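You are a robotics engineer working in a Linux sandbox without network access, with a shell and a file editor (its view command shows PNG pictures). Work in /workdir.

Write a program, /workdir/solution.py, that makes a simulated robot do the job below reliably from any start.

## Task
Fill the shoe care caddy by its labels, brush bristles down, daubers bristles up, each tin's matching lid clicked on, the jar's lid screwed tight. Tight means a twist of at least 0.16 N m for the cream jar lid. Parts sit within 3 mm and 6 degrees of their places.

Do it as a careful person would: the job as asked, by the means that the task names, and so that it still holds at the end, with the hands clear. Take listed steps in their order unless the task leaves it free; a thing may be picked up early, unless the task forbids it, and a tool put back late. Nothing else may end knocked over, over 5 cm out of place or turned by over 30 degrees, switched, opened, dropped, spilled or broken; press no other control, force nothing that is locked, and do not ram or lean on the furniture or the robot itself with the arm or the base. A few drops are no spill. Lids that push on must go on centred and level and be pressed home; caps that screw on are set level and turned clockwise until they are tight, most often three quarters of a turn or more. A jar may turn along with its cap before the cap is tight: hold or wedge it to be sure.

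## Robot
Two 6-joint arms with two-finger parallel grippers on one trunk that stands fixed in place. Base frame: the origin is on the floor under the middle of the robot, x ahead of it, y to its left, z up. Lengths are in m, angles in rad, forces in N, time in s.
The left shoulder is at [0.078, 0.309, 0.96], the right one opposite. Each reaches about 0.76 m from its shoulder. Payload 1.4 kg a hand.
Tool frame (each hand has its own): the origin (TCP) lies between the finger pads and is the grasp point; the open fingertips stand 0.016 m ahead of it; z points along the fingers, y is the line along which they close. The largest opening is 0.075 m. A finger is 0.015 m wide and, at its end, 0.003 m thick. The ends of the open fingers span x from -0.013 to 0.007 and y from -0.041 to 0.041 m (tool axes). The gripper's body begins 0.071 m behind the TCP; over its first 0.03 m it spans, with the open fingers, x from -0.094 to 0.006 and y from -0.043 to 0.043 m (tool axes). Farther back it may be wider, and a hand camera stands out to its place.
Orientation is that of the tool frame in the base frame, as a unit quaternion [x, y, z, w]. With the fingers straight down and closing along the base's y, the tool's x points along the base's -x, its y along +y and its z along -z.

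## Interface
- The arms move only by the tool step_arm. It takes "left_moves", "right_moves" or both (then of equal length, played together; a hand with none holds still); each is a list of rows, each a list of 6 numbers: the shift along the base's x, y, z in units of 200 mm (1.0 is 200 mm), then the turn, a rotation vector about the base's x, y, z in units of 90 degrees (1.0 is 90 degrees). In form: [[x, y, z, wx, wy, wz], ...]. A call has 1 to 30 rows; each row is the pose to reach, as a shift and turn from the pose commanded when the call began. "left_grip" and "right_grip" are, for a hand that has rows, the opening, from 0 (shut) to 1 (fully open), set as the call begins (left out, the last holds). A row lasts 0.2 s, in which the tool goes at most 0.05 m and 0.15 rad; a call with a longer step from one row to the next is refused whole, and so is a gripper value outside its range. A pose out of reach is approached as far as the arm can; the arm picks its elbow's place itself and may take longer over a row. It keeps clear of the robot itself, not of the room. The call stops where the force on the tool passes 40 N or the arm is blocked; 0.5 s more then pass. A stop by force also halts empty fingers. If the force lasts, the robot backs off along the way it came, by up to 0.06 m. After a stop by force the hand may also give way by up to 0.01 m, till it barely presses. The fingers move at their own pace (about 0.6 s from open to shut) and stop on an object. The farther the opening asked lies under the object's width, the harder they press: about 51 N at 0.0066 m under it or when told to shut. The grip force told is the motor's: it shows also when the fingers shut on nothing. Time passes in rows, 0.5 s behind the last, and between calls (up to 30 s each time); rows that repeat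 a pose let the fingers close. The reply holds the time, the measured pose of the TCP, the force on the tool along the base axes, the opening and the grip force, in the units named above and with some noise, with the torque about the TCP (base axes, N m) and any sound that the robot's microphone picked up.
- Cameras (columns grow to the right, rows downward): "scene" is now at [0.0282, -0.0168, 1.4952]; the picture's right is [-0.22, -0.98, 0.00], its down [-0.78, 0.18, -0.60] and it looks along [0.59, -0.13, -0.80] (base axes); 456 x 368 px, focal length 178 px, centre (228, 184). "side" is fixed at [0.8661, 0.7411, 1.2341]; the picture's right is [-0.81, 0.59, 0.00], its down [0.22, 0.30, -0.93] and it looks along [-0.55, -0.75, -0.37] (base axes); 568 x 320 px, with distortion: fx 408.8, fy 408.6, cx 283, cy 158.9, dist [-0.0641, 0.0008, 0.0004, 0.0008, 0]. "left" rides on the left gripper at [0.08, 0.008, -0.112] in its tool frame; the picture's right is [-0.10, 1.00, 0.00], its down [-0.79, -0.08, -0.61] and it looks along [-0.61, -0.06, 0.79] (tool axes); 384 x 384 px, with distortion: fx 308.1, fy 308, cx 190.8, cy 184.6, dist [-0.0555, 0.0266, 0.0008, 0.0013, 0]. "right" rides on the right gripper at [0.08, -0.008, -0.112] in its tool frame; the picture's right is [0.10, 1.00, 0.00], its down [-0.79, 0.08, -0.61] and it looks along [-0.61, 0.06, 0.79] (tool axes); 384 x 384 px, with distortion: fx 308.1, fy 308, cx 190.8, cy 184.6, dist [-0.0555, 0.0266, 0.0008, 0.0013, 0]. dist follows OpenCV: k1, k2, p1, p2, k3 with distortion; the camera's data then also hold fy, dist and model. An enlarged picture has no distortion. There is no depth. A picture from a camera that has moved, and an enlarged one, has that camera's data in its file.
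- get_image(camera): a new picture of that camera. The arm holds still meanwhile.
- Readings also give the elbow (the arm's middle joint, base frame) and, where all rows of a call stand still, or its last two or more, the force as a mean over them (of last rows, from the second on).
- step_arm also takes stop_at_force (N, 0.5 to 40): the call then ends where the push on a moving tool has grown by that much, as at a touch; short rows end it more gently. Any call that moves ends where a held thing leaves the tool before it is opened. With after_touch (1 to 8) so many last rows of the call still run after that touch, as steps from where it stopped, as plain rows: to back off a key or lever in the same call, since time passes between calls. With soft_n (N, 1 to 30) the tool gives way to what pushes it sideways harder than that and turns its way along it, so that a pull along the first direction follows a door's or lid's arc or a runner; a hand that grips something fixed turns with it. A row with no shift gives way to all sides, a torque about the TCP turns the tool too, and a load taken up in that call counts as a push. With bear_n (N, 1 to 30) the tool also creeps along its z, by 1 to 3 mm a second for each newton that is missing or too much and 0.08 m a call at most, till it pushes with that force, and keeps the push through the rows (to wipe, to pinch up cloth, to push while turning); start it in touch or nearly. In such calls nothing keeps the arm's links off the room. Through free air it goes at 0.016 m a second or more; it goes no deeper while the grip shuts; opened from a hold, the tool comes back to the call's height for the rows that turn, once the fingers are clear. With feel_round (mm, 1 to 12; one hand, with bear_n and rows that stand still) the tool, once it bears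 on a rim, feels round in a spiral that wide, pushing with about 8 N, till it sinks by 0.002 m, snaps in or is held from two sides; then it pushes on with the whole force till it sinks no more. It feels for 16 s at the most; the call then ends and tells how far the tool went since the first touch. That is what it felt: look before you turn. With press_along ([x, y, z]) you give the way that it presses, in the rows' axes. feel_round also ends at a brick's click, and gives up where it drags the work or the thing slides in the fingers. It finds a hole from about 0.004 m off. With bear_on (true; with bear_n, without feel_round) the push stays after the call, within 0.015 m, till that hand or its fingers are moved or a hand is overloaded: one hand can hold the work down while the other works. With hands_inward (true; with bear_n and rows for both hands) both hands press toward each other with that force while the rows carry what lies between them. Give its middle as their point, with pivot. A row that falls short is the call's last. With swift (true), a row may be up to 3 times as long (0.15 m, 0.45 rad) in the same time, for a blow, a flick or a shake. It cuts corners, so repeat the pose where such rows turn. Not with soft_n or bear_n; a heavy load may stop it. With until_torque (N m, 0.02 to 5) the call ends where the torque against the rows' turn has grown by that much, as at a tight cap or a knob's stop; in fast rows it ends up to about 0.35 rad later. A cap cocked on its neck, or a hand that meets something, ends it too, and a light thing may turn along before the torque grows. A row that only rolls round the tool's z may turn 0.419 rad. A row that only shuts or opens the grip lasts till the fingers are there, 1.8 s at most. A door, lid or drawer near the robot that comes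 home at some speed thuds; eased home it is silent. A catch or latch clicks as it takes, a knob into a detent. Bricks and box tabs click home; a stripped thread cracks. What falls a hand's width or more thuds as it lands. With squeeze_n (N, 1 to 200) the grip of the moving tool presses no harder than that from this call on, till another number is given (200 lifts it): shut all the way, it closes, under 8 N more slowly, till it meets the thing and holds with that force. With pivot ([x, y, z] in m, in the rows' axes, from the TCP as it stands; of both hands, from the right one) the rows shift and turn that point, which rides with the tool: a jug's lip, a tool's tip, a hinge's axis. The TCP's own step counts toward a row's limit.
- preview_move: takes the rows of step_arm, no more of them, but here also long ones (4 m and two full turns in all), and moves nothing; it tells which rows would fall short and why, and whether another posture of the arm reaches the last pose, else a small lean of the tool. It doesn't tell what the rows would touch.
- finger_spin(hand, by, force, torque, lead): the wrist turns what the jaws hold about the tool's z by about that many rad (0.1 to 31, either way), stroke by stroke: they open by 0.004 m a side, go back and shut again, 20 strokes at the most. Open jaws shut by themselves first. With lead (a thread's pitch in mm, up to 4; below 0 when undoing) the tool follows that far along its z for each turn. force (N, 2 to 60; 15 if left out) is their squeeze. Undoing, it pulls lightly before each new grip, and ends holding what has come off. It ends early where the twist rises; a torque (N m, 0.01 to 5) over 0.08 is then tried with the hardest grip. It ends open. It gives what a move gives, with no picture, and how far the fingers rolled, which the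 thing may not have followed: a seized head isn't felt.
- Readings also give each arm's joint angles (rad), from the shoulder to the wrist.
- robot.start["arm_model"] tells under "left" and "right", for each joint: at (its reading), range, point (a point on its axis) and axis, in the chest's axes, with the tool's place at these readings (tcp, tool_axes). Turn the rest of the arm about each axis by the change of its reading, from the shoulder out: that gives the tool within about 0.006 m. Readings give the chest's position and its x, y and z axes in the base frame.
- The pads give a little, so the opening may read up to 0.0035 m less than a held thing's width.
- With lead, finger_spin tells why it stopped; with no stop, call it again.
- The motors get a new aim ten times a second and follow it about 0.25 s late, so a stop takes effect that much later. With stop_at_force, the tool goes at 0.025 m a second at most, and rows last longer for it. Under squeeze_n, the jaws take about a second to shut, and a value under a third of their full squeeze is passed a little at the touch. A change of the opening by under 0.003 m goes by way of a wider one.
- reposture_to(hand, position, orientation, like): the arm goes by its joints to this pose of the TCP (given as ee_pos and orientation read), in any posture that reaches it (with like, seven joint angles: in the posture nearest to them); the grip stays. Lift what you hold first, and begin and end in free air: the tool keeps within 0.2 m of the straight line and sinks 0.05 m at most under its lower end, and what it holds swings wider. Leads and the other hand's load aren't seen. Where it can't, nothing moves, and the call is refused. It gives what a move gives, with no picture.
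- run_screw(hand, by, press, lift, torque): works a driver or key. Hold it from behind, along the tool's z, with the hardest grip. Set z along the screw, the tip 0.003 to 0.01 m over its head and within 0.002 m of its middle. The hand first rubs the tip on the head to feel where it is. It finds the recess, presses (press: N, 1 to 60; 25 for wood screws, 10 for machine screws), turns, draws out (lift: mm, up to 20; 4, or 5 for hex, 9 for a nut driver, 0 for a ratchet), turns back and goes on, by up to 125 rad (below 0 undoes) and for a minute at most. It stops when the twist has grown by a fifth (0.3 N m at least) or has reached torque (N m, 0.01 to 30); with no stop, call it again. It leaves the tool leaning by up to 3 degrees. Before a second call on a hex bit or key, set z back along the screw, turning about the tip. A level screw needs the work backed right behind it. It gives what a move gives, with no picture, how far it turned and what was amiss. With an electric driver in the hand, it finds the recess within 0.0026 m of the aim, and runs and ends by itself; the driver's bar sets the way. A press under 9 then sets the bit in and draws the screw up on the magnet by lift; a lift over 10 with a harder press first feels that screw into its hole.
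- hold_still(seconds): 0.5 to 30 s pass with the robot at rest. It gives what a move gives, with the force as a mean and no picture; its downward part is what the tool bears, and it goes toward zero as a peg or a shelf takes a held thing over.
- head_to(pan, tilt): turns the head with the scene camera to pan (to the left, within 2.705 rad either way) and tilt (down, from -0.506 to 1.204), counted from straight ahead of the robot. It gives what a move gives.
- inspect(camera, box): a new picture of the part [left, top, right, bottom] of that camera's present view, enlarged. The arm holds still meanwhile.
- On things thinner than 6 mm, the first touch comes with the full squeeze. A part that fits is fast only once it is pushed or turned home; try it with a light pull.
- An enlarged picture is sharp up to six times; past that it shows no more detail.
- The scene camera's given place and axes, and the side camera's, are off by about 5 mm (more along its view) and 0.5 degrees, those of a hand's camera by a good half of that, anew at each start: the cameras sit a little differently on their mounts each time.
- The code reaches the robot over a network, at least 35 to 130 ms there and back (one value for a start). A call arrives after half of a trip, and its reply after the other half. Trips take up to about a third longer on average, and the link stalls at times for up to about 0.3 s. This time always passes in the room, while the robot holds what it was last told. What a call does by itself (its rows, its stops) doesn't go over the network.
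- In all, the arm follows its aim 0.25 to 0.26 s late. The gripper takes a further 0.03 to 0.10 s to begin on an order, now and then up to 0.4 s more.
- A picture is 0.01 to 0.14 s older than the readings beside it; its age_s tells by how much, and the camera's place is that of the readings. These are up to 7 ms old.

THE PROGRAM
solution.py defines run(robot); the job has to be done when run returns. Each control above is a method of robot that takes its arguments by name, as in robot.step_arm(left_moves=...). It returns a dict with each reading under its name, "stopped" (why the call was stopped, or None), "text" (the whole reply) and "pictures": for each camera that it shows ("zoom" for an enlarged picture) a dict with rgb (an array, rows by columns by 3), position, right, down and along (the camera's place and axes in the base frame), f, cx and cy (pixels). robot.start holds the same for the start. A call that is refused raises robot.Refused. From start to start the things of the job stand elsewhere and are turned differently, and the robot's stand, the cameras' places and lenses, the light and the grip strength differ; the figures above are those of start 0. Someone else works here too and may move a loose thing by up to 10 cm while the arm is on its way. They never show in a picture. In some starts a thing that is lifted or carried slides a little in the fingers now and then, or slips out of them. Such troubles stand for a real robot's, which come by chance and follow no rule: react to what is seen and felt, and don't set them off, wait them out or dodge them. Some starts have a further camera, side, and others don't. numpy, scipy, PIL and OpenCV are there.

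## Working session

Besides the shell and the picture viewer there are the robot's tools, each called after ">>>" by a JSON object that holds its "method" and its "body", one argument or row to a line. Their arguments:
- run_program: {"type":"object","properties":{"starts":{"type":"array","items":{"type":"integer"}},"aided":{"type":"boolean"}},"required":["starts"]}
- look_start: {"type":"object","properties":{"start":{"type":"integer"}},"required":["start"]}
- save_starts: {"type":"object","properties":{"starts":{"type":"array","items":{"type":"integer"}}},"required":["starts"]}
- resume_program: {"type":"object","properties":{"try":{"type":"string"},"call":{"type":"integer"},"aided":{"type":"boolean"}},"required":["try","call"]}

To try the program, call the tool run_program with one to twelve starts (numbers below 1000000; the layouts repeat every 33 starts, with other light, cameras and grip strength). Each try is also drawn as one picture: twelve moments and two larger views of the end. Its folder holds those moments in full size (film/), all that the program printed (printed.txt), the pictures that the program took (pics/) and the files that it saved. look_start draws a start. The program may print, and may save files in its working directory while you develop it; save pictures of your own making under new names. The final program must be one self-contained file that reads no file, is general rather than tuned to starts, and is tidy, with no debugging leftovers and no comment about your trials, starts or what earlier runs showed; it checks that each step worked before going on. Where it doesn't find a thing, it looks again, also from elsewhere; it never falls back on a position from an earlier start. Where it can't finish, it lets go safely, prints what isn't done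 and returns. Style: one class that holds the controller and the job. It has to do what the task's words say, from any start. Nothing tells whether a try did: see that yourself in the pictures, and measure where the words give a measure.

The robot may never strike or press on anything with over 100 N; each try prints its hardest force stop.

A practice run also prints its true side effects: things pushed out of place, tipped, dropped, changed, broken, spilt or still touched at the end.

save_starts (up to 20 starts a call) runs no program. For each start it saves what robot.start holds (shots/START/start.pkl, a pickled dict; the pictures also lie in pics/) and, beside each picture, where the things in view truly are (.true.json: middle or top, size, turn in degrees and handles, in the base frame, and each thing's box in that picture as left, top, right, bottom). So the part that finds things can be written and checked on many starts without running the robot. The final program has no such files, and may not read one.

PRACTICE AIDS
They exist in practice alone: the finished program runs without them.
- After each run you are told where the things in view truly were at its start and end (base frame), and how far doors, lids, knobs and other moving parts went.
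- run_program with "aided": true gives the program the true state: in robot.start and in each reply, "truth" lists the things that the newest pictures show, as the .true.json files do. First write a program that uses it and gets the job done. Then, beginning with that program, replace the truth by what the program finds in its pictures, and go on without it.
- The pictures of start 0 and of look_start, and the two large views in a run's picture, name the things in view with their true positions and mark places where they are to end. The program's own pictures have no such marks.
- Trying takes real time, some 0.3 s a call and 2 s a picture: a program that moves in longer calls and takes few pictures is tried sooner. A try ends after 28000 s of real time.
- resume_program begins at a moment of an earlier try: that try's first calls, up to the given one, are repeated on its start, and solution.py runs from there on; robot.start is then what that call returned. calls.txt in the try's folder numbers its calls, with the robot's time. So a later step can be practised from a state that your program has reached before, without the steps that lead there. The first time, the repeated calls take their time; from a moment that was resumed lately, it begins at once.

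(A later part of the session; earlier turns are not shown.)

```bash
cd /workdir && cat src/a_head.py src/a_head2.py src/b_tables.py src/c_aaa.py
```

```text
"""Fills the shoe care caddy by its labels and closes the tins and the jar.

All poses are 4 x 4 matrices in the caddy's frame: origin on the work board under the
caddy's middle, x away from the robot, y to its left, z up. Tables are in millimetres.
"""
from types import SimpleNamespace as Record

import cv2
import numpy as np
from scipy.spatial.transform import Rotation

MM = 0.001
DEG = np.pi / 180
X, Y, Z = np.eye(3)


# ---------------------------------------------------------------- geometry

def pose(shift=(0, 0, 0), turn=(0, 0, 0)):
    """Poses from shifts and rotation vectors, singly or in stacks."""
    shift, turn = np.broadcast_arrays(np.asarray(shift, float), np.asarray(turn, float))
    T = np.zeros(shift.shape[:-1] + (4, 4))
    T[..., :3, :3] = Rotation.from_rotvec(turn.reshape(-1, 3).copy()).as_matrix().reshape(T[..., :3, :3].shape)
    T[..., :3, 3] = shift
    T[..., 3, 3] = 1
    return T


def spin(axis, angle):
    return pose(turn=np.asarray(angle, float)[..., None] * axis)


def inv(T):
    out = T.copy()
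    out[..., :3, :3] = np.swapaxes(T[..., :3, :3], -1, -2)
    out[..., :3, 3] = -np.einsum('...ji,...j->...i', T[..., :3, :3], T[..., :3, 3])
    return out


def apply(T, points):
    """Carries (n, 3) points by a pose or a stack of poses."""
    return points @ np.swapaxes(T[..., :3, :3], -1, -2) + T[..., None, :3, 3]


def gap(A, B):
    """Shift and rotation vector that lead from pose A to pose B."""
    R = B[..., :3, :3] @ np.swapaxes(A[..., :3, :3], -1, -2)
    turn = Rotation.from_matrix(R.reshape(-1, 3, 3)).as_rotvec().reshape(R.shape[:-1])
    return np.concatenate([B[..., :3, 3] - A[..., :3, 3], turn], -1)


def moved(T, step):
    """The pose after a shift and a turn about its own origin; undoes gap."""
    step = np.asarray(step, float)
    out = pose(turn=step[..., 3:]) @ T
    out[..., :3, 3] = T[..., :3, 3] + step[..., :3]
    return out


def raised(T, height):
    return pose(np.asarray(height, float)[..., None] * Z) @ T


def frame(origin, *axes):
    """The pose whose axes come nearest to the given ones."""
    u, _, vt = np.linalg.svd(np.column_stack(axes))
    T = pose(origin)
    T[:3, :3] = u @ vt
    return T


def norm(v):
    return np.linalg.norm(v, axis=-1)


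def unit(v):
    return v / (norm(v)[..., None] + 1e-12)


def alike(A, B, shift, turn):
    """Whether two poses differ by less than this shift and this turn."""
    step = gap(A, B)
    return bool(norm(step[:3]) < shift and norm(step[3:]) < turn)


def slope(T):
    """Angle between a pose's z and the vertical."""
    return np.arccos(np.clip(T[..., 2, 2], -1, 1))


def box_distance(points, boxes):
    """Signed distance to the nearest of some boxes (x0, x1, y0, y1, z0, z1)."""
    best = np.full(points.shape[:-1], np.inf)
    for box in boxes:
        d = np.maximum(box[::2] - points, points - box[1::2])
        best = np.minimum(best, norm(np.maximum(d, 0)) + np.minimum(d.max(-1), 0))
    return best


# ---------------------------------------------------------------- outlines and shapes

def contour(corners, paints, closed=True, spacing=4.0, normal=Z):
    """Edge points along a polygon; its inside lies to the left, seen against the normal."""
    corners = np.array(corners, float)
    ends = np.roll(corners, -1, 0) if closed else corners[1:]
    points, tangents = [], []
    for a, b in zip(corners, ends):
        n = max(1, round(norm(b - a) / spacing))
        points += [a + (b - a) * (k + 0.5) / n for k in range(n)]
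        tangents += [unit(b - a)] * n
    return Record(points=np.array(points) * MM, tangents=np.array(tangents), outward=np.cross(tangents, normal),
                  paints=np.tile([PAINTS.index(p) for p in paints], (len(points), 1)))


def rectangle(x0, x1, y0, y1, z):
    return [(x0, y0, z), (x1, y0, z), (x1, y1, z), (x0, y1, z)]


def circle(x, y, z, radius, n=32):
    radius /= np.cos(np.pi / n)
    return [(x + radius * np.cos(a), y + radius * np.sin(a), z) for a in np.arange(n) * 2 * np.pi / n]


def joined(records):
    return Record(**{key: np.concatenate([vars(r)[key] for r in records]) for key in vars(records[0])})


def picked(record, index):
    return Record(**{key: value[index] for key, value in vars(record).items()})


def carried(T, edges):
    R = T[:3, :3].T
    return Record(points=apply(T, edges.points), tangents=edges.tangents @ R, outward=edges.outward @ R,
                  paints=edges.paints)


def loft(profile, core=(0, 0)):
    """A solid whose profile (radius, height, paint from there on) is swept round a rectangular core."""
    r, z = np.array([row[:2] for row in profile], float).T * MM
    paints = np.array([PAINTS.index(row[2]) for row in profile[:-1]])
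    core = np.array(core) * MM
    if core.any():
        anchors, angles = [], []
        corners = core * [(1, 1), (-1, 1), (-1, -1), (1, -1)]
        for k, (a, b) in enumerate(zip(corners, np.roll(corners, -1, 0))):
            n = round(norm(b - a) / 0.004)
            anchors += [a] * 5 + [a + (b - a) * (i + 0.5) / n for i in range(n)]
            angles += list(k + np.linspace(0, 1, 5)) + [k + 1] * n
        anchors, angles = np.array(anchors), np.array(angles) * np.pi / 2
    else:
        n = 56 if r.max() > 0.015 else 28
        anchors, angles = np.zeros((n, 2)), np.arange(n) * 2 * np.pi / n
    radial = np.column_stack([np.cos(angles), np.sin(angles), 0 * angles])
    anchors = np.column_stack([anchors, 0 * angles]) * (r > 0)[:, None, None]
    points = anchors + r[:, None, None] * radial + z[:, None, None] * Z
    dr, dz = unit(np.column_stack([np.diff(r), np.diff(z)])).T
    normals = dz[:, None, None] * radial - dr[:, None, None] * Z

    step = np.roll(points, -1, 1) - points
    area = norm(np.cross(points[1:] - points[:-1], step[1:] + step[:-1])).ravel()
    draw = np.searchsorted(np.cumsum(area), (np.arange(400) + 0.5) / 400 * area.sum())
    i, j = np.unravel_index(draw, normals.shape[:2])
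    t = 0.1 + 0.8 * (np.arange(400) * 0.618 % 1)[:, None]
    t = np.where(r[i, None] == 0, np.sqrt(t), np.where(r[i + 1, None] == 0, 1 - np.sqrt(t), t))
    skin = Record(points=points[i, j] * (1 - t) + points[i + 1, j] * t, normals=normals[i, j], paints=paints[i])

    convex = dr[:-1] * dz[1:] - dz[:-1] * dr[1:] > 1e-3
    slabs = [(min(r[k], r[k + 1]), z[k], z[k + 1]) for k in range(len(dz)) if z[k + 1] - z[k] > 0.9 * MM]
    return Record(points=points, normals=normals, tangents=np.cross(Z, radial), paints=paints, convex=convex,
                  skin=skin, hull=points[1:-1][convex][:, ::2].reshape(-1, 3), slabs=slabs, core=core,
                  half=core + r.max(), height=z.max(), round=not core.any())


def shape_distance(shape, T, points):
    """Signed distance from points to a lofted solid at pose T."""
    p = (points - T[:3, 3]) @ T[:3, :3]
    reach = norm(np.maximum(abs(p[..., :2]) - shape.core, 0))
    best = np.full(reach.shape, np.inf)
    for radius, low, high in shape.slabs:
        a, b = reach - radius, np.maximum(low - p[..., 2], p[..., 2] - high)
        best = np.minimum(best, np.hypot(np.maximum(a, 0), np.maximum(b, 0)) + np.minimum(np.maximum(a, b), 0))
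    return best


def outline(shape, T, eye):
    """The silhouette and the paint borders that a lofted solid shows to an eye."""
    P, N, paints = shape.points, shape.normals, shape.paints
    facing = (N * (apply(inv(T), eye[None]) - P[:-1])).sum(-1)
    below, above = facing[:-1] > 0, facing[1:] > 0
    i, j = np.nonzero((below != above) & shape.convex[:, None])
    found = [Record(points=P[i + 1, j], tangents=shape.tangents[j], outward=N[i, j] + N[i + 1, j],
                    paints=np.column_stack([paints[i + above[i, j]], 0 * i]))]
    i, j = np.nonzero(below & above & (paints[:-1] != paints[1:])[:, None])
    found.append(Record(points=P[i + 1, j], tangents=shape.tangents[j], outward=unit(P[i + 2, j] - P[i + 1, j]),
                        paints=np.column_stack([paints[i], paints[i + 1]])))
    for i, j in zip(*np.nonzero(facing * np.roll(facing, -1, 1) < 0)):
        k = (j + 1) % P.shape[1]
        t = facing[i, j] / (facing[i, j] - facing[i, k])
        a, b = P[i:i + 2, j] * (1 - t) + P[i:i + 2, k] * t
        n = int(norm(b - a) / 0.0025)
        if n:
            found.append(Record(points=a + (b - a) * (np.arange(n)[:, None] + 0.5) / n,
                                tangents=np.tile(unit(b - a), (n, 1)), outward=np.tile(N[i, j], (n, 1)),
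                                paints=np.tile([paints[i], 0], (n, 1))))
    edges = joined(found)
    return carried(T, picked(edges, edges.paints[:, 0] > 0))


# ---------------------------------------------------------------- the robot

JOINT_LOW = np.array([-2.58, -1.536, 0.42, -1.536, 0.035, -2.059]) + 0.04
JOINT_HIGH = np.array([2.58, 2.059, 3.054, 1.536, 3.107, 2.059]) - 0.04
JOINT_MIDDLE = np.array([0.3, 0.6, 1.3, 0.9, np.pi / 2, 0])
# With these joint angles the hand is beside the robot, out of the head camera's view of the table.
PARKED = np.array([-1.0, -0.15, 1.7, 1.35, np.pi / 2, 0])
UPPER_ARM, FOREARM, FOREARM_RISE = 0.264, 0.245, 0.06
TRUNK = np.array([(-0.3, 0.182, -0.44, 0.44, 0.8, 0.928), (0.0, 0.12, 0.24, 0.36, 0.8, 1.02),
                  (0.0, 0.12, -0.36, -0.24, 0.8, 1.02), (-0.06, 0.06, -0.06, 0.06, 0.8, 1.6)])
FINGERS_DOWN = spin(Y, np.pi)
FULL_OPENING = 75.2 * MM
# How far into the margins below a grasp may go when there is no other, and how far one stroke turns a cap.
GRAZE = 5 * MM
STROKE = 150 * DEG
# The push (N) that keeps the jar from turning in its pocket, and the twist (N m) beyond the wrist's drag that is tight.
JAR_PRESS = 30.0
TIGHT_TWIST = 0.21

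# How far a joint sags from its aim, how far the aim must lead it against friction, and half its gear's play.
SAG = np.array([0, 0.2, 0.2, 0.05, 0, 0]) * DEG
FRICTION_LEAD = np.array([0.35, 1.2, 0.7, 0.55, 0.65, 0.55]) * DEG
PLAY = 0.2 * DEG
STIFFNESS = np.array([80, 85, 95, 25, 13, 10])
# A one-row kick moves a joint by a share of what it exceeds a threshold by, with some scatter.
KICK_THRESHOLD = np.array([0.8, 2.0, 1.6, 0.85, 1.25, 1.1]) * DEG
KICK_SHARE = np.array([0.35, 0.5, 0.65, 0.55, 0.5, 0.4])
KICK_SCATTER = np.array([0.08, 0.08, 0.12, 0.05, 0.03, 0.05]) * DEG
JOINT_CHOICES = np.arange(1, 64)[:, None] >> np.arange(6) & 1

# An arm's errors: joint zeros, joint gains, gear play, the arm's stand, and a rest that holds only nearby.
ERROR_MEAN = np.r_[np.zeros(12), np.array([0.2, 0.08, 0.05, 0.12, 0.12, 0.2]) * DEG, np.zeros(12)]
ERROR_SPREAD = np.r_[np.array([1.0, 1.0, 1.2, 2.5, 2.5, 2.5]) * DEG, [0.003, 0.005, 0.005, 0.012, 0.012, 0.004],
                     [0.08 * DEG] * 6, [10 * MM] * 3, [0.8 * DEG] * 3, [0.7 * MM] * 3, [0.18 * DEG] * 3]

# The finger's silhouette in the hand camera: tool x, distance outside the pad, tool z.
FINGER_OUTLINE = [(7, 23.4, -54.2), (7, 6.7, -14.3), (7, 1.8, 12.8), (4.8, 0, 15.1), (-8, 0, 14.1), (-40.5, 0, -33.3)]
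NIP = np.array([-0.5, 0, 11]) * MM

# Balls (x, y, z, radius) round a shut finger and round the gripper's body, each with a margin.
FINGER_BALLS = np.array([(x, thick / 2, z, thick / 2 + margin) for z, thick, margin, back in (
    (14, 2.5, 1.2, -7), (10, 3, 1.5, -9), (6, 3.7, 1.8, -12), (2, 4.5, 2, -15), (-2.5, 5.5, 2, -18), (-7, 6.7, 2, -21),
    (-12, 8.3, 2.5, -24.5), (-17, 10, 2.5, -28), (-23, 12, 3, -32), (-30, 14, 3, -38), (-38, 17, 3, -44),
    (-47, 21, 3, -50), (-58, 25, 3, -59)) for x in np.linspace(back, 7 - thick / 2, 3)]
    + [(x, y, z, 9) for x, z, thick in ((-47, -34, 14), (-59, -40, 16), (-70, -46, 19), (-81, -52, 22), (-91, -57, 26),
                                        (-89, -68, 26), (-74, -64, 26)) for y in sorted({7, thick - 7})]) * MM
BODY_BALLS = np.array([(x, y, -82, 16) for x in (-85, -58, -30, -3) for y in (-34, 0, 34)]
                      + [(-44, 0, -118, 35), (-44, 0, -155, 35), (10, 0, -122, 12), (34, 0, -119, 11),
                         (56, 0, -116, 11), (80, 0, -112, 21)]) * MM
WRIST_BALLS = np.array([(0, 0, 0, 45), (35, 0, 55, 40), (74, 0, 0, 38), (74, 0, 55, 38)]) * MM
FOREARM_BALLS = np.array([(120, 0, 60, 40), (185, 0, 60, 40)]) * MM


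def links(side, q):
    """Shoulder, elbow, wrist, hand and tool of an arm, from its stand, for joint angles or stacks of them."""
    shoulder = spin(Z, -side * q[..., 0]) @ pose(0.02 * X, q[..., 1:2] * Y)
    elbow = shoulder @ pose(UPPER_ARM * Z, (q[..., 2:3] - np.pi / 2) * Y)
    wrist = elbow @ pose(FOREARM * X + FOREARM_RISE * Z, q[..., 3:4] * Y)
    hand = wrist @ pose(0.074 * X, side * (q[..., 4:5] - np.pi / 2) * Z)
    tool = hand @ spin(X, -side * q[..., 5]) @ pose((0.1663, 0, -0.044), np.pi / 2 * Y)
    return shoulder, elbow, wrist, hand, tool


def joints(side, tool):
    """Joint angles for tool poses given from the arm's stand; NaN where out of reach."""
    hand = tool[..., :3, 3] - 0.044 * tool[..., :3, 0] - 0.1663 * tool[..., :3, 2]
    azimuth = np.arctan2(hand[..., 1], hand[..., 0])
    M = spin(Z, -azimuth) @ tool @ spin(Y, -np.pi / 2)
    pitch = np.arctan2(-M[..., 2, 0], M[..., 0, 0])
    out = norm(hand[..., :2]) - 0.02 - 0.074 * np.cos(pitch)
    up = hand[..., 2] + 0.074 * np.sin(pitch)
    forearm = np.hypot(FOREARM, FOREARM_RISE)
    cosine = (out ** 2 + up ** 2 - UPPER_ARM ** 2 - forearm ** 2) / (2 * UPPER_ARM * forearm)
    bend = np.arccos(np.where(abs(cosine) <= 1, cosine, np.nan))
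    lean = np.arctan2(out, up) - np.arctan2(forearm * np.sin(bend), UPPER_ARM + forearm * np.cos(bend))
    elbow = bend + np.arctan2(FOREARM_RISE, FOREARM)
    return np.stack([-side * azimuth, lean, elbow, pitch - lean - elbow + np.pi / 2,
                     np.pi / 2 + side * np.arcsin(np.clip(M[..., 1, 0], -1, 1)),
                     -side * np.arctan2(-M[..., 1, 2], M[..., 1, 1])], -1)


def jacobian(side, q, hold):
    """How a frame on the tool shifts and turns with each joint, in the stand's axes."""
    frames = links(side, q + np.vstack([np.zeros(6), 1e-5 * np.eye(6)]))[-1] @ hold
    return gap(frames[0], frames[1:]).T / 1e-5


def burden(q):
    """By what factor each joint's friction grows with the weight that it carries."""
    elbow, wrist, hand = (norm(link[..., :2, 3]) for link in links(1, q)[1:4])
    factor = np.ones(q.shape)
    factor[..., 1] = 0.15 + elbow + wrist + hand
    factor[..., 3] += abs(hand - wrist) / 0.074
    return factor


def joint_room(q):
    """The least distance of any joint from its limits; negative when out of reach."""
    return np.nan_to_num(np.minimum(q - JOINT_LOW, JOINT_HIGH - q).min(-1), nan=-1.0)


# ---------------------------------------------------------------- the work station

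# Each paint's colour, lit from above once the board is balanced to its own, and the shades it takes in shadow and gloss.
COLOURS = {
    'any': ((128, 128, 128), 0.0, 9.0),
    'board': ((137, 158, 125), 0.4, 1.5),
    'rim': ((200, 170, 120), 0.4, 1.5),
    'wood': ((140, 88, 54), 0.3, 1.6),
    'pocket': ((100, 60, 38), 0.2, 2.0),
    'paper': ((240, 235, 215), 0.4, 1.3),
    'metal': ((175, 178, 168), 0.4, 1.6),
    'black': ((42, 42, 41), 0.1, 1.7),
    'black wax': ((64, 64, 61), 0.3, 2.0),
    'hair': ((46, 36, 25), 0.15, 1.8),
    'brown': ((130, 78, 43), 0.3, 1.5),
    'brown wax': ((88, 58, 42), 0.3, 1.7),
    'red': ((163, 35, 29), 0.3, 1.5),
    'red wax': ((125, 47, 44), 0.3, 1.6),
    'green': ((68, 114, 87), 0.25, 1.5),
    'china': ((215, 215, 203), 0.45, 1.4),
    'cream': ((245, 238, 198), 0.45, 1.3),
    'beech': ((185, 143, 85), 0.35, 1.4),
    'yellow': ((236, 203, 112), 0.35, 1.3),
}
# An upright face is darker, and the board's light shifts its hue.
SIDE_SHADE, SIDE_HUE = 0.6, np.array([-0.08, -0.13])
PAINTS = list(COLOURS)
TYPICAL, DARKEST, BRIGHTEST = (np.array([c[k] for c in COLOURS.values()], float) for k in range(3))
# Bare metal mirrors its surroundings, so its colour tells little.
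TRUST = np.array([0.3 if paint == 'metal' else 1.0 for paint in PAINTS])

BOARD_HEIGHT = 0.76
TABLE = np.array([-190, 600, -800, 800, -50, -11]) * MM
BOARD = np.array([-152.5, 112.5, -410, 410, -11, 0]) * MM
STANDS = [(10, 190), (-55, 190)]
FIXTURES = np.array([(-94, 94, -153, 153, 0, 8), (-91, 8, -150, 150, 0, 21), (8, 91, -150, 150, 0, 27),
                     (8, 91, -150, -48, 0, 42)] + [(x - 16, x + 16, y - 16, y + 16, 0, 25) for x, y in STANDS]) * MM
GROUND = np.vstack([TABLE, BOARD, FIXTURES])
# The holes in the caddy and the stands: x, y, half length, half width, the radius round that, floor.
HOLES = np.array([(-36.5, y, 0, 0, radius, 10) for y, radius in ((111, 27), (37, 27), (-37, 27), (-111, 23.4))]
                 + [(63.8, 82.4, 20, 61, 0, 10), (63.9, -21, 13.6, 18.7, 0, 10), (65.5, -73.8, 0, 0, 7.5, 10),
                    (65.5, -123.8, 0, 0, 7.5, 10)] + [(x, y, 0, 0, 7.5, 0) for x, y in STANDS]) * MM
# The shoe rack, its spare shelf, the shoes and the spray bottle stand behind the board, and a wall to its right.
KEEP_OUT = np.array([(177, 450, -58, 202, -11, 6), (177, 450, -58, 202, 128, 156), (205, 450, -58, 202, 0, 190),
                     (118, 450, 222, 500, -11, 7), (132, 450, -345, -185, -11, 122), (195, 450, -380, -58, -11, 160),
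                     (250, 450, -380, -58, -11, 260), (158, 265, -450, -378, -11, 240),
                     (-300, 600, -900, -645, -760, 900)]) * MM
UNDER_SHELF = np.array([122, 450, -110, 250, -20, 130]) * MM
# By how many degrees the fingers may meet a part askew, to turn it as they close, where no square grasp will do.
ASKEW = {'brush': (4, 7, 10, 13), 'block': (11, 22, 33), 'lid': (8,), 'cap': (8,)}
# How much better a picture must fit a part that lies on its side or upside down, than one that stands.
ODDNESS = {'tin': (0, 0.3, 0.3), 'lid': (0, 0.3, 0.3), 'cap': (0, 0.3, 0.3), 'jar': (0, 0, 0.2),
           'brush': (0, 0.15, 0.15), 'dauber': (0, 0.25, 0.3), 'block': (0, 0.05, 0.05)}
REST_SPOTS = np.array([(-60, -230, 0), (-60, 270, 0), (-100, -310, 0), (-100, 320, 0), (-127, -60, 0), (-127, 60, 0),
                       (20, -220, 0), (20, 290, 0)] + [(-127, y, 0) for y in (-240, -180, -120, 0, 120, 180, 240)]) * MM
WORK_AREA = np.array([-190, 175, -530, 540, -11, 60]) * MM

LABELS = joined([contour(rectangle(*label), ('paper', 'wood'), spacing=5.0) for label in (
    [(-86.8, -69.6, y - 28.15, y + 28.15, 22.5) for y in (111, 37, -37, -111)]
    + [(17.2, 34.5, 54.4, 110.6, 27.9), (17.2, 34.5, -44.2, 2.1, 27.9),
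       (17.2, 34.5, -97.3, -50.9, 42.9), (17.2, 34.5, -147.3, -100.9, 42.9)])])
LANDMARKS = joined(
    [LABELS,
     contour(rectangle(-145.7, -131.6, -50.1, 50.1, 0.5), ('paper', 'board'), spacing=6.0),
     contour(rectangle(-148.8, 108.8, -406.3, 406.3, 0.3), ('board', 'rim'), spacing=7.0)]
    + [contour(rim, ('pocket', 'wood'), spacing=6.0) for rim in (
        [circle(-36.5, y, 21, 26.9) for y in (111, 37, -37)]
        + [circle(-36.5, -111, 21, 23.3), circle(65.5, -73.8, 42, 7.4, 14), circle(65.5, -123.8, 42, 7.4, 14),
           rectangle(43.7, 83.9, 21.5, 143.3, 27), rectangle(50.3, 77.5, -39.6, -2.4, 27)])])


def tin_shape(paint):
    return loft([(0, 0, paint), (24.9, 0, paint), (26, 1.1, paint), (26, 12.3, paint), (26.6, 12.8, paint),
                 (26.6, 14.2, paint), (25.3, 14.7, 'metal'), (25.3, 25.6, 'metal'), (24.8, 26.2, 'metal'),
                 (24, 26.9, f'{paint} wax'), (0, 26.9, paint)])


def lid_shape(paint, radius, height):
    return loft([(0, 0, paint), (radius, 0, paint), (radius - 0.4, height - 0.8, paint), (0, height, paint)])


def dauber_shape(paint):
    return loft([(0, 0, 'beech'), (6, 0, 'beech'), (7, 1, 'beech'), (7, 66.3, 'beech'), (12.4, 74, 'beech'),
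                 (12.4, 81.3, 'beech'), (11.6, 82.2, 'beech'), (10.3, 82.4, paint), (10.8, 97.4, paint), (0, 98, paint)])


JAR = loft([(0, 0, 'china'), (20.4, 0, 'china'), (22.6, 2.3, 'china'), (22.6, 16.1, 'green'), (22.6, 35.8, 'china'),
            (22.6, 38.4, 'china'), (21.6, 40.1, 'china'), (19.4, 40.8, 'china'), (19.4, 51.2, 'china'),
            (18.9, 52, 'china'), (18.2, 52, 'cream'), (0, 52, 'cream')])
BRUSH = loft([(0, 0, 'any'), (0.01, 0, 'any'), (0.01, 4, 'hair'), (0.01, 21.8, 'beech'), (2.2, 22.4, 'beech'),
              (3.8, 24, 'beech'), (4.4, 26.2, 'beech'), (4.4, 32.6, 'beech'), (3.8, 34.8, 'beech'),
              (2.2, 36.4, 'beech'), (0.01, 37, 'beech'), (0, 37, 'beech')], core=(55.6, 14.6))
BLOCK = loft([(r, z, 'yellow') for r, z in ((0, 0), (0.01, 0), (1, 0.27), (1.73, 1), (2, 2), (2, 32), (1.73, 33),
                                            (1, 33.73), (0.01, 34), (0, 34))], core=(15.9, 10.8))

# The block's faces, the printed one first, each with x along its longer side.
BLOCK_FACES = pose(17 * MM * Z) @ np.array(
    [pose(turn=turn * np.pi / 2) @ pose(half * MM * Z) for turn, half in (
        (0 * Y, 17), (2 * Y, 17), (Y, 18), (-Y, 18), (X, 13), (-X, 13))])


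def grasps_of(shape, nips):
    """Tool poses on a solid that put the nip at these (x, height, depth), pitched all round; with their costs."""
    sides = np.pi / 2 * np.array([0 * Z] if shape.round or shape.half[0] > 0.03 else [0 * Z, Z, X, -X])
    table = [(pose(np.array([x, 0, height]) * MM, side) @ spin(Y, pitch) @ FINGERS_DOWN
              @ pose(-NIP + depth * MM * Z), 0.15 * rank + 0.2 * side.any())
             for rank, (x, height, depth) in enumerate(nips) for side in sides for pitch in np.arange(-36, 36) * 5 * DEG
             if not side[0] or abs(height * MM - shape.height / 2) < 0.1 * MM]
    tools, costs = (np.array(column) for column in zip(*table))
    palm = np.vstack([BODY_BALLS, [(x * MM, 0, -0.06, 0.008) for x in range(-60, 10, 10)]])
    free = (shape_distance(shape, np.eye(4), apply(tools, palm[:, :3])) > palm[:, 3]).all(1)
    return Record(tools=tools[free], costs=costs[free],
                  widths=abs(tools[free, :3, 1]) @ np.r_[2 * shape.half, shape.height])


def part(name, kind, shape, nips, slot=None, depth=0, on=None):
    """A thing to stow, which goes so deep into its slot (x, y, rim) or onto another part."""
    seat = pose((np.array(slot) - depth * Z) * MM, np.pi / 2 * Z) if slot else None
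    grasps = grasps_of(shape, nips)
    return Record(name=name, kind=kind, shape=shape, grasps=grasps, seat=seat, depth=depth * MM, on=on,
                  lift=0.03 if kind == 'dauber' else 0.015, pose=None, last=None, placed=False, done=False,
                  moves=0, failures=0, doubts=0, penalty=np.zeros((2, len(grasps.costs))))


def all_parts():
    """The parts in the order in which they least hinder one another."""
    block_nips = [(0, 17, 1), (0, 23, 0), (0, 28, 0), (0, 17, -6), (0, 17, -11)]
    parts = [part('suede block', 'block', BLOCK, block_nips, (63.9, -21, 27), 16.8),
             part('brush', 'brush', BRUSH, [(0, 27, 0), (0, 30, 0), (20, 28, 0), (-20, 28, 0)], (63.8, 82.4, 27), 16.8)]
    lid_nips = [(0, 9.5, 0), (0, 11, 0)]
    for paint, y in (('black', 111), ('brown', 37), ('red', -37)):
        tin = part(f'{paint} tin', 'tin', tin_shape(paint), [(0, 20.5, 0)], (-36.5, y, 21), 10.7)
        parts += [tin, part(f'{paint} lid', 'lid', lid_shape(paint, 28.4, 15), lid_nips, depth=11.7, on=tin)]
    jar = part('cream jar', 'jar', JAR, [(0, 24, 4), (0, 29, 0)], (-36.5, -111, 21), 10.7)
    return parts + [
        jar, part('jar lid', 'cap', lid_shape('green', 23.3, 16), lid_nips, depth=12.5, on=jar),
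        part('black dauber', 'dauber', dauber_shape('black'), [(0, 76, 4)], (65.5, -73.8, 42), 32),
        part('white dauber', 'dauber', dauber_shape('china'), [(0, 76, 4)], (65.5, -123.8, 42), 32)]


def ground_height(points):
    height = np.full(points.shape[:-1], TABLE[5])
    for box in GROUND[1:]:
        over = ((points[..., :2] > box[0:4:2]) & (points[..., :2] < box[1:4:2])).all(-1)
        height = np.where(over, np.maximum(height, box[5]), height)
    return height


def ground_distance(points):
    """Signed distance to the table, the board, the rack's foot and the caddy with its holes."""
    over = abs(points[..., None, :2] - HOLES[:, :2]) - HOLES[:, 2:4]
    sideways = norm(np.maximum(over, 0)) + np.minimum(over.max(-1), 0) - HOLES[:, 4]
    in_hole = np.minimum(-sideways, points[..., 2:] - HOLES[:, 5]).max(-1)
    return np.maximum(box_distance(points, [*GROUND, KEEP_OUT[0]]), in_hole)


def way_up(T):
    """Straight up, but slanting toward the robot where the rack's shelf hangs over."""
    return Z - X * (box_distance(T[..., :3, 3], [UNDER_SHELF]) < 0)[..., None]


def levelled(shape, T):
    """The pose turned about the solid's middle till the face that is most nearly down lies level."""
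    up = T[2, :3]
    faces = [Z * np.sign(up[2])] + ([unit(up * (1, 1, 0))] if shape.round else [X * np.sign(up[0]), Y * np.sign(up[1])])
    face = T[:3, :3] @ max(faces, key=lambda face: face @ up)
    centre = middle(shape, T)
    return pose(centre, unit(np.cross(face, Z)) * np.arccos(min(face[2], 1))) @ pose(-centre) @ T


def resting(shape, T):
    """The nearby pose in which a solid lies flat on what is under its middle."""
    centre, level = middle(shape, T), levelled(shape, T)
    sagging = spin(np.cross(Z, level[:3, 2]), np.arange(-6, 7) * DEG * (abs(level[2, 2]) < 0.5))
    flat = pose(centre) @ sagging @ pose(-centre) @ level
    flat = raised(flat, ground_height(centre) - apply(flat, shape.hull)[..., 2].min(1))
    return flat[middle(shape, flat)[:, 2].argmin()]


def tippings(shape, T, on_caddy):
    """Poses in which a solid is tipped over an edge or a corner of the board that is near, or any way on the caddy."""
    centre, level = middle(shape, T), levelled(shape, T)
    over = np.maximum(BOARD[0:4:2] - centre[:2], centre[:2] - BOARD[1:4:2])
    ways = [np.sign(centre[k]) * (X, Y)[k] for k in (0, 1) if -0.012 < over[k] < shape.half.max() + 0.015]
    ways += [unit(sum(ways))] if len(ways) == 2 else []
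    tips = [angle * way for way in ways for angle in (13, 25)] + [20 * way for way in (X, Y, -X, -Y) if on_caddy]
    return [pose(centre, np.cross(Z, tip) * DEG) @ pose(-centre) @ level for tip in tips]


def lookalikes(part, T):
    """Other attitudes in which the part looks much the same: the block rolled over, a lying jar end for end."""
    quarters = (1, 2, 3) if part.kind == 'block' else (2,) if part.kind == 'jar' and abs(T[2, 2]) < 0.5 else ()
    half = part.shape.height / 2 * Z
    return [T @ pose(half, k * np.pi / 2 * Y) @ pose(-half) for k in quarters]


def contacts(shape, T, others):
    """Points all over a solid, and how far each is from the ground and from the other solids."""
    points = apply(T, np.vstack([shape.hull[::2], shape.skin.points[::2]]))
    return points, np.min([ground_distance(points)] + [
        shape_distance(other, place, points) for other, place in others
        if norm(middle(other, place) - middle(shape, T)).min() < 0.13], 0)


def wobble(shape, T, others):
    """How far a solid is from lying firmly: the widest gap to a support, on any side of its middle."""
    points, gaps = contacts(shape, T, others)
    sides = (points - middle(shape, T)) @ spin(Z, np.arange(8) * 45 * DEG)[:, :3, 0].T > -2 * MM
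    return np.where(sides, abs(gaps)[:, None], np.inf).min(0).max()


def resting_turns(shape):
    """The ways a solid can rest, each in several yaws and about its middle: upright, on a side, upside down."""
    half_turn = spin(Z, np.arange(12) * 15 * DEG)
    full_turn = spin(Z, np.arange(16) * 22.5 * DEG)
    upright = half_turn[:1] if shape.round else half_turn
    sides = [spin(X, np.pi / 2)] + ([spin(Y, np.pi / 2)] if not shape.round and shape.half[0] < shape.height else [])
    lying = np.concatenate([full_turn @ side for side in sides])
    return [turns @ pose(-shape.height / 2 * Z) for turns in (upright, lying, upright @ spin(X, np.pi))]


def middle(shape, T):
    return T[..., :3, 3] + T[..., :3, 2] * shape.height / 2


def symmetries(shape):
    """Turns about its own axis that leave a solid as it was."""
    return spin(Z, np.arange(0, 360, 15 if shape.round else 180) * DEG)


def turned_like(shape, T, other):
    """The pose T, turned about the solid's own axis to come nearest to the other pose."""
    turn = (inv(T) @ other)[:3, :3]
    angle = np.arctan2(turn[1, 0] - turn[0, 1], turn[0, 0] + turn[1, 1])
    return T @ spin(Z, angle if shape.round else np.pi * round(angle / np.pi))


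def leanings(angles, axis, height):
    """No tilt, and tilts to both sides by some degrees, about an axis through a solid at some height."""
    angles = np.r_[0, angles, np.negative(angles)] * DEG
    return pose(height * Z, angles[:, None] * axis) @ pose(-height * Z), abs(angles)


class CaddyJob:
    """The robot's controller and the job that it does."""

    def __init__(self, robot):
        self.robot = robot
        self.random = np.random.default_rng(0)
        self.parts = all_parts()
        self.arms = [self.new_arm('left', 1), self.new_arm('right', -1)]
        self.base = np.eye(4)
        self.scene = None
        self.reply = robot.start
        self.sounds = ''
        self.searches = 0

    def solids(self, *without):
        """Shape and pose of each part whose place is known."""
        return [(p.shape, p.pose) for p in self.parts if p.pose is not None and not any(p is w for w in without)]
```

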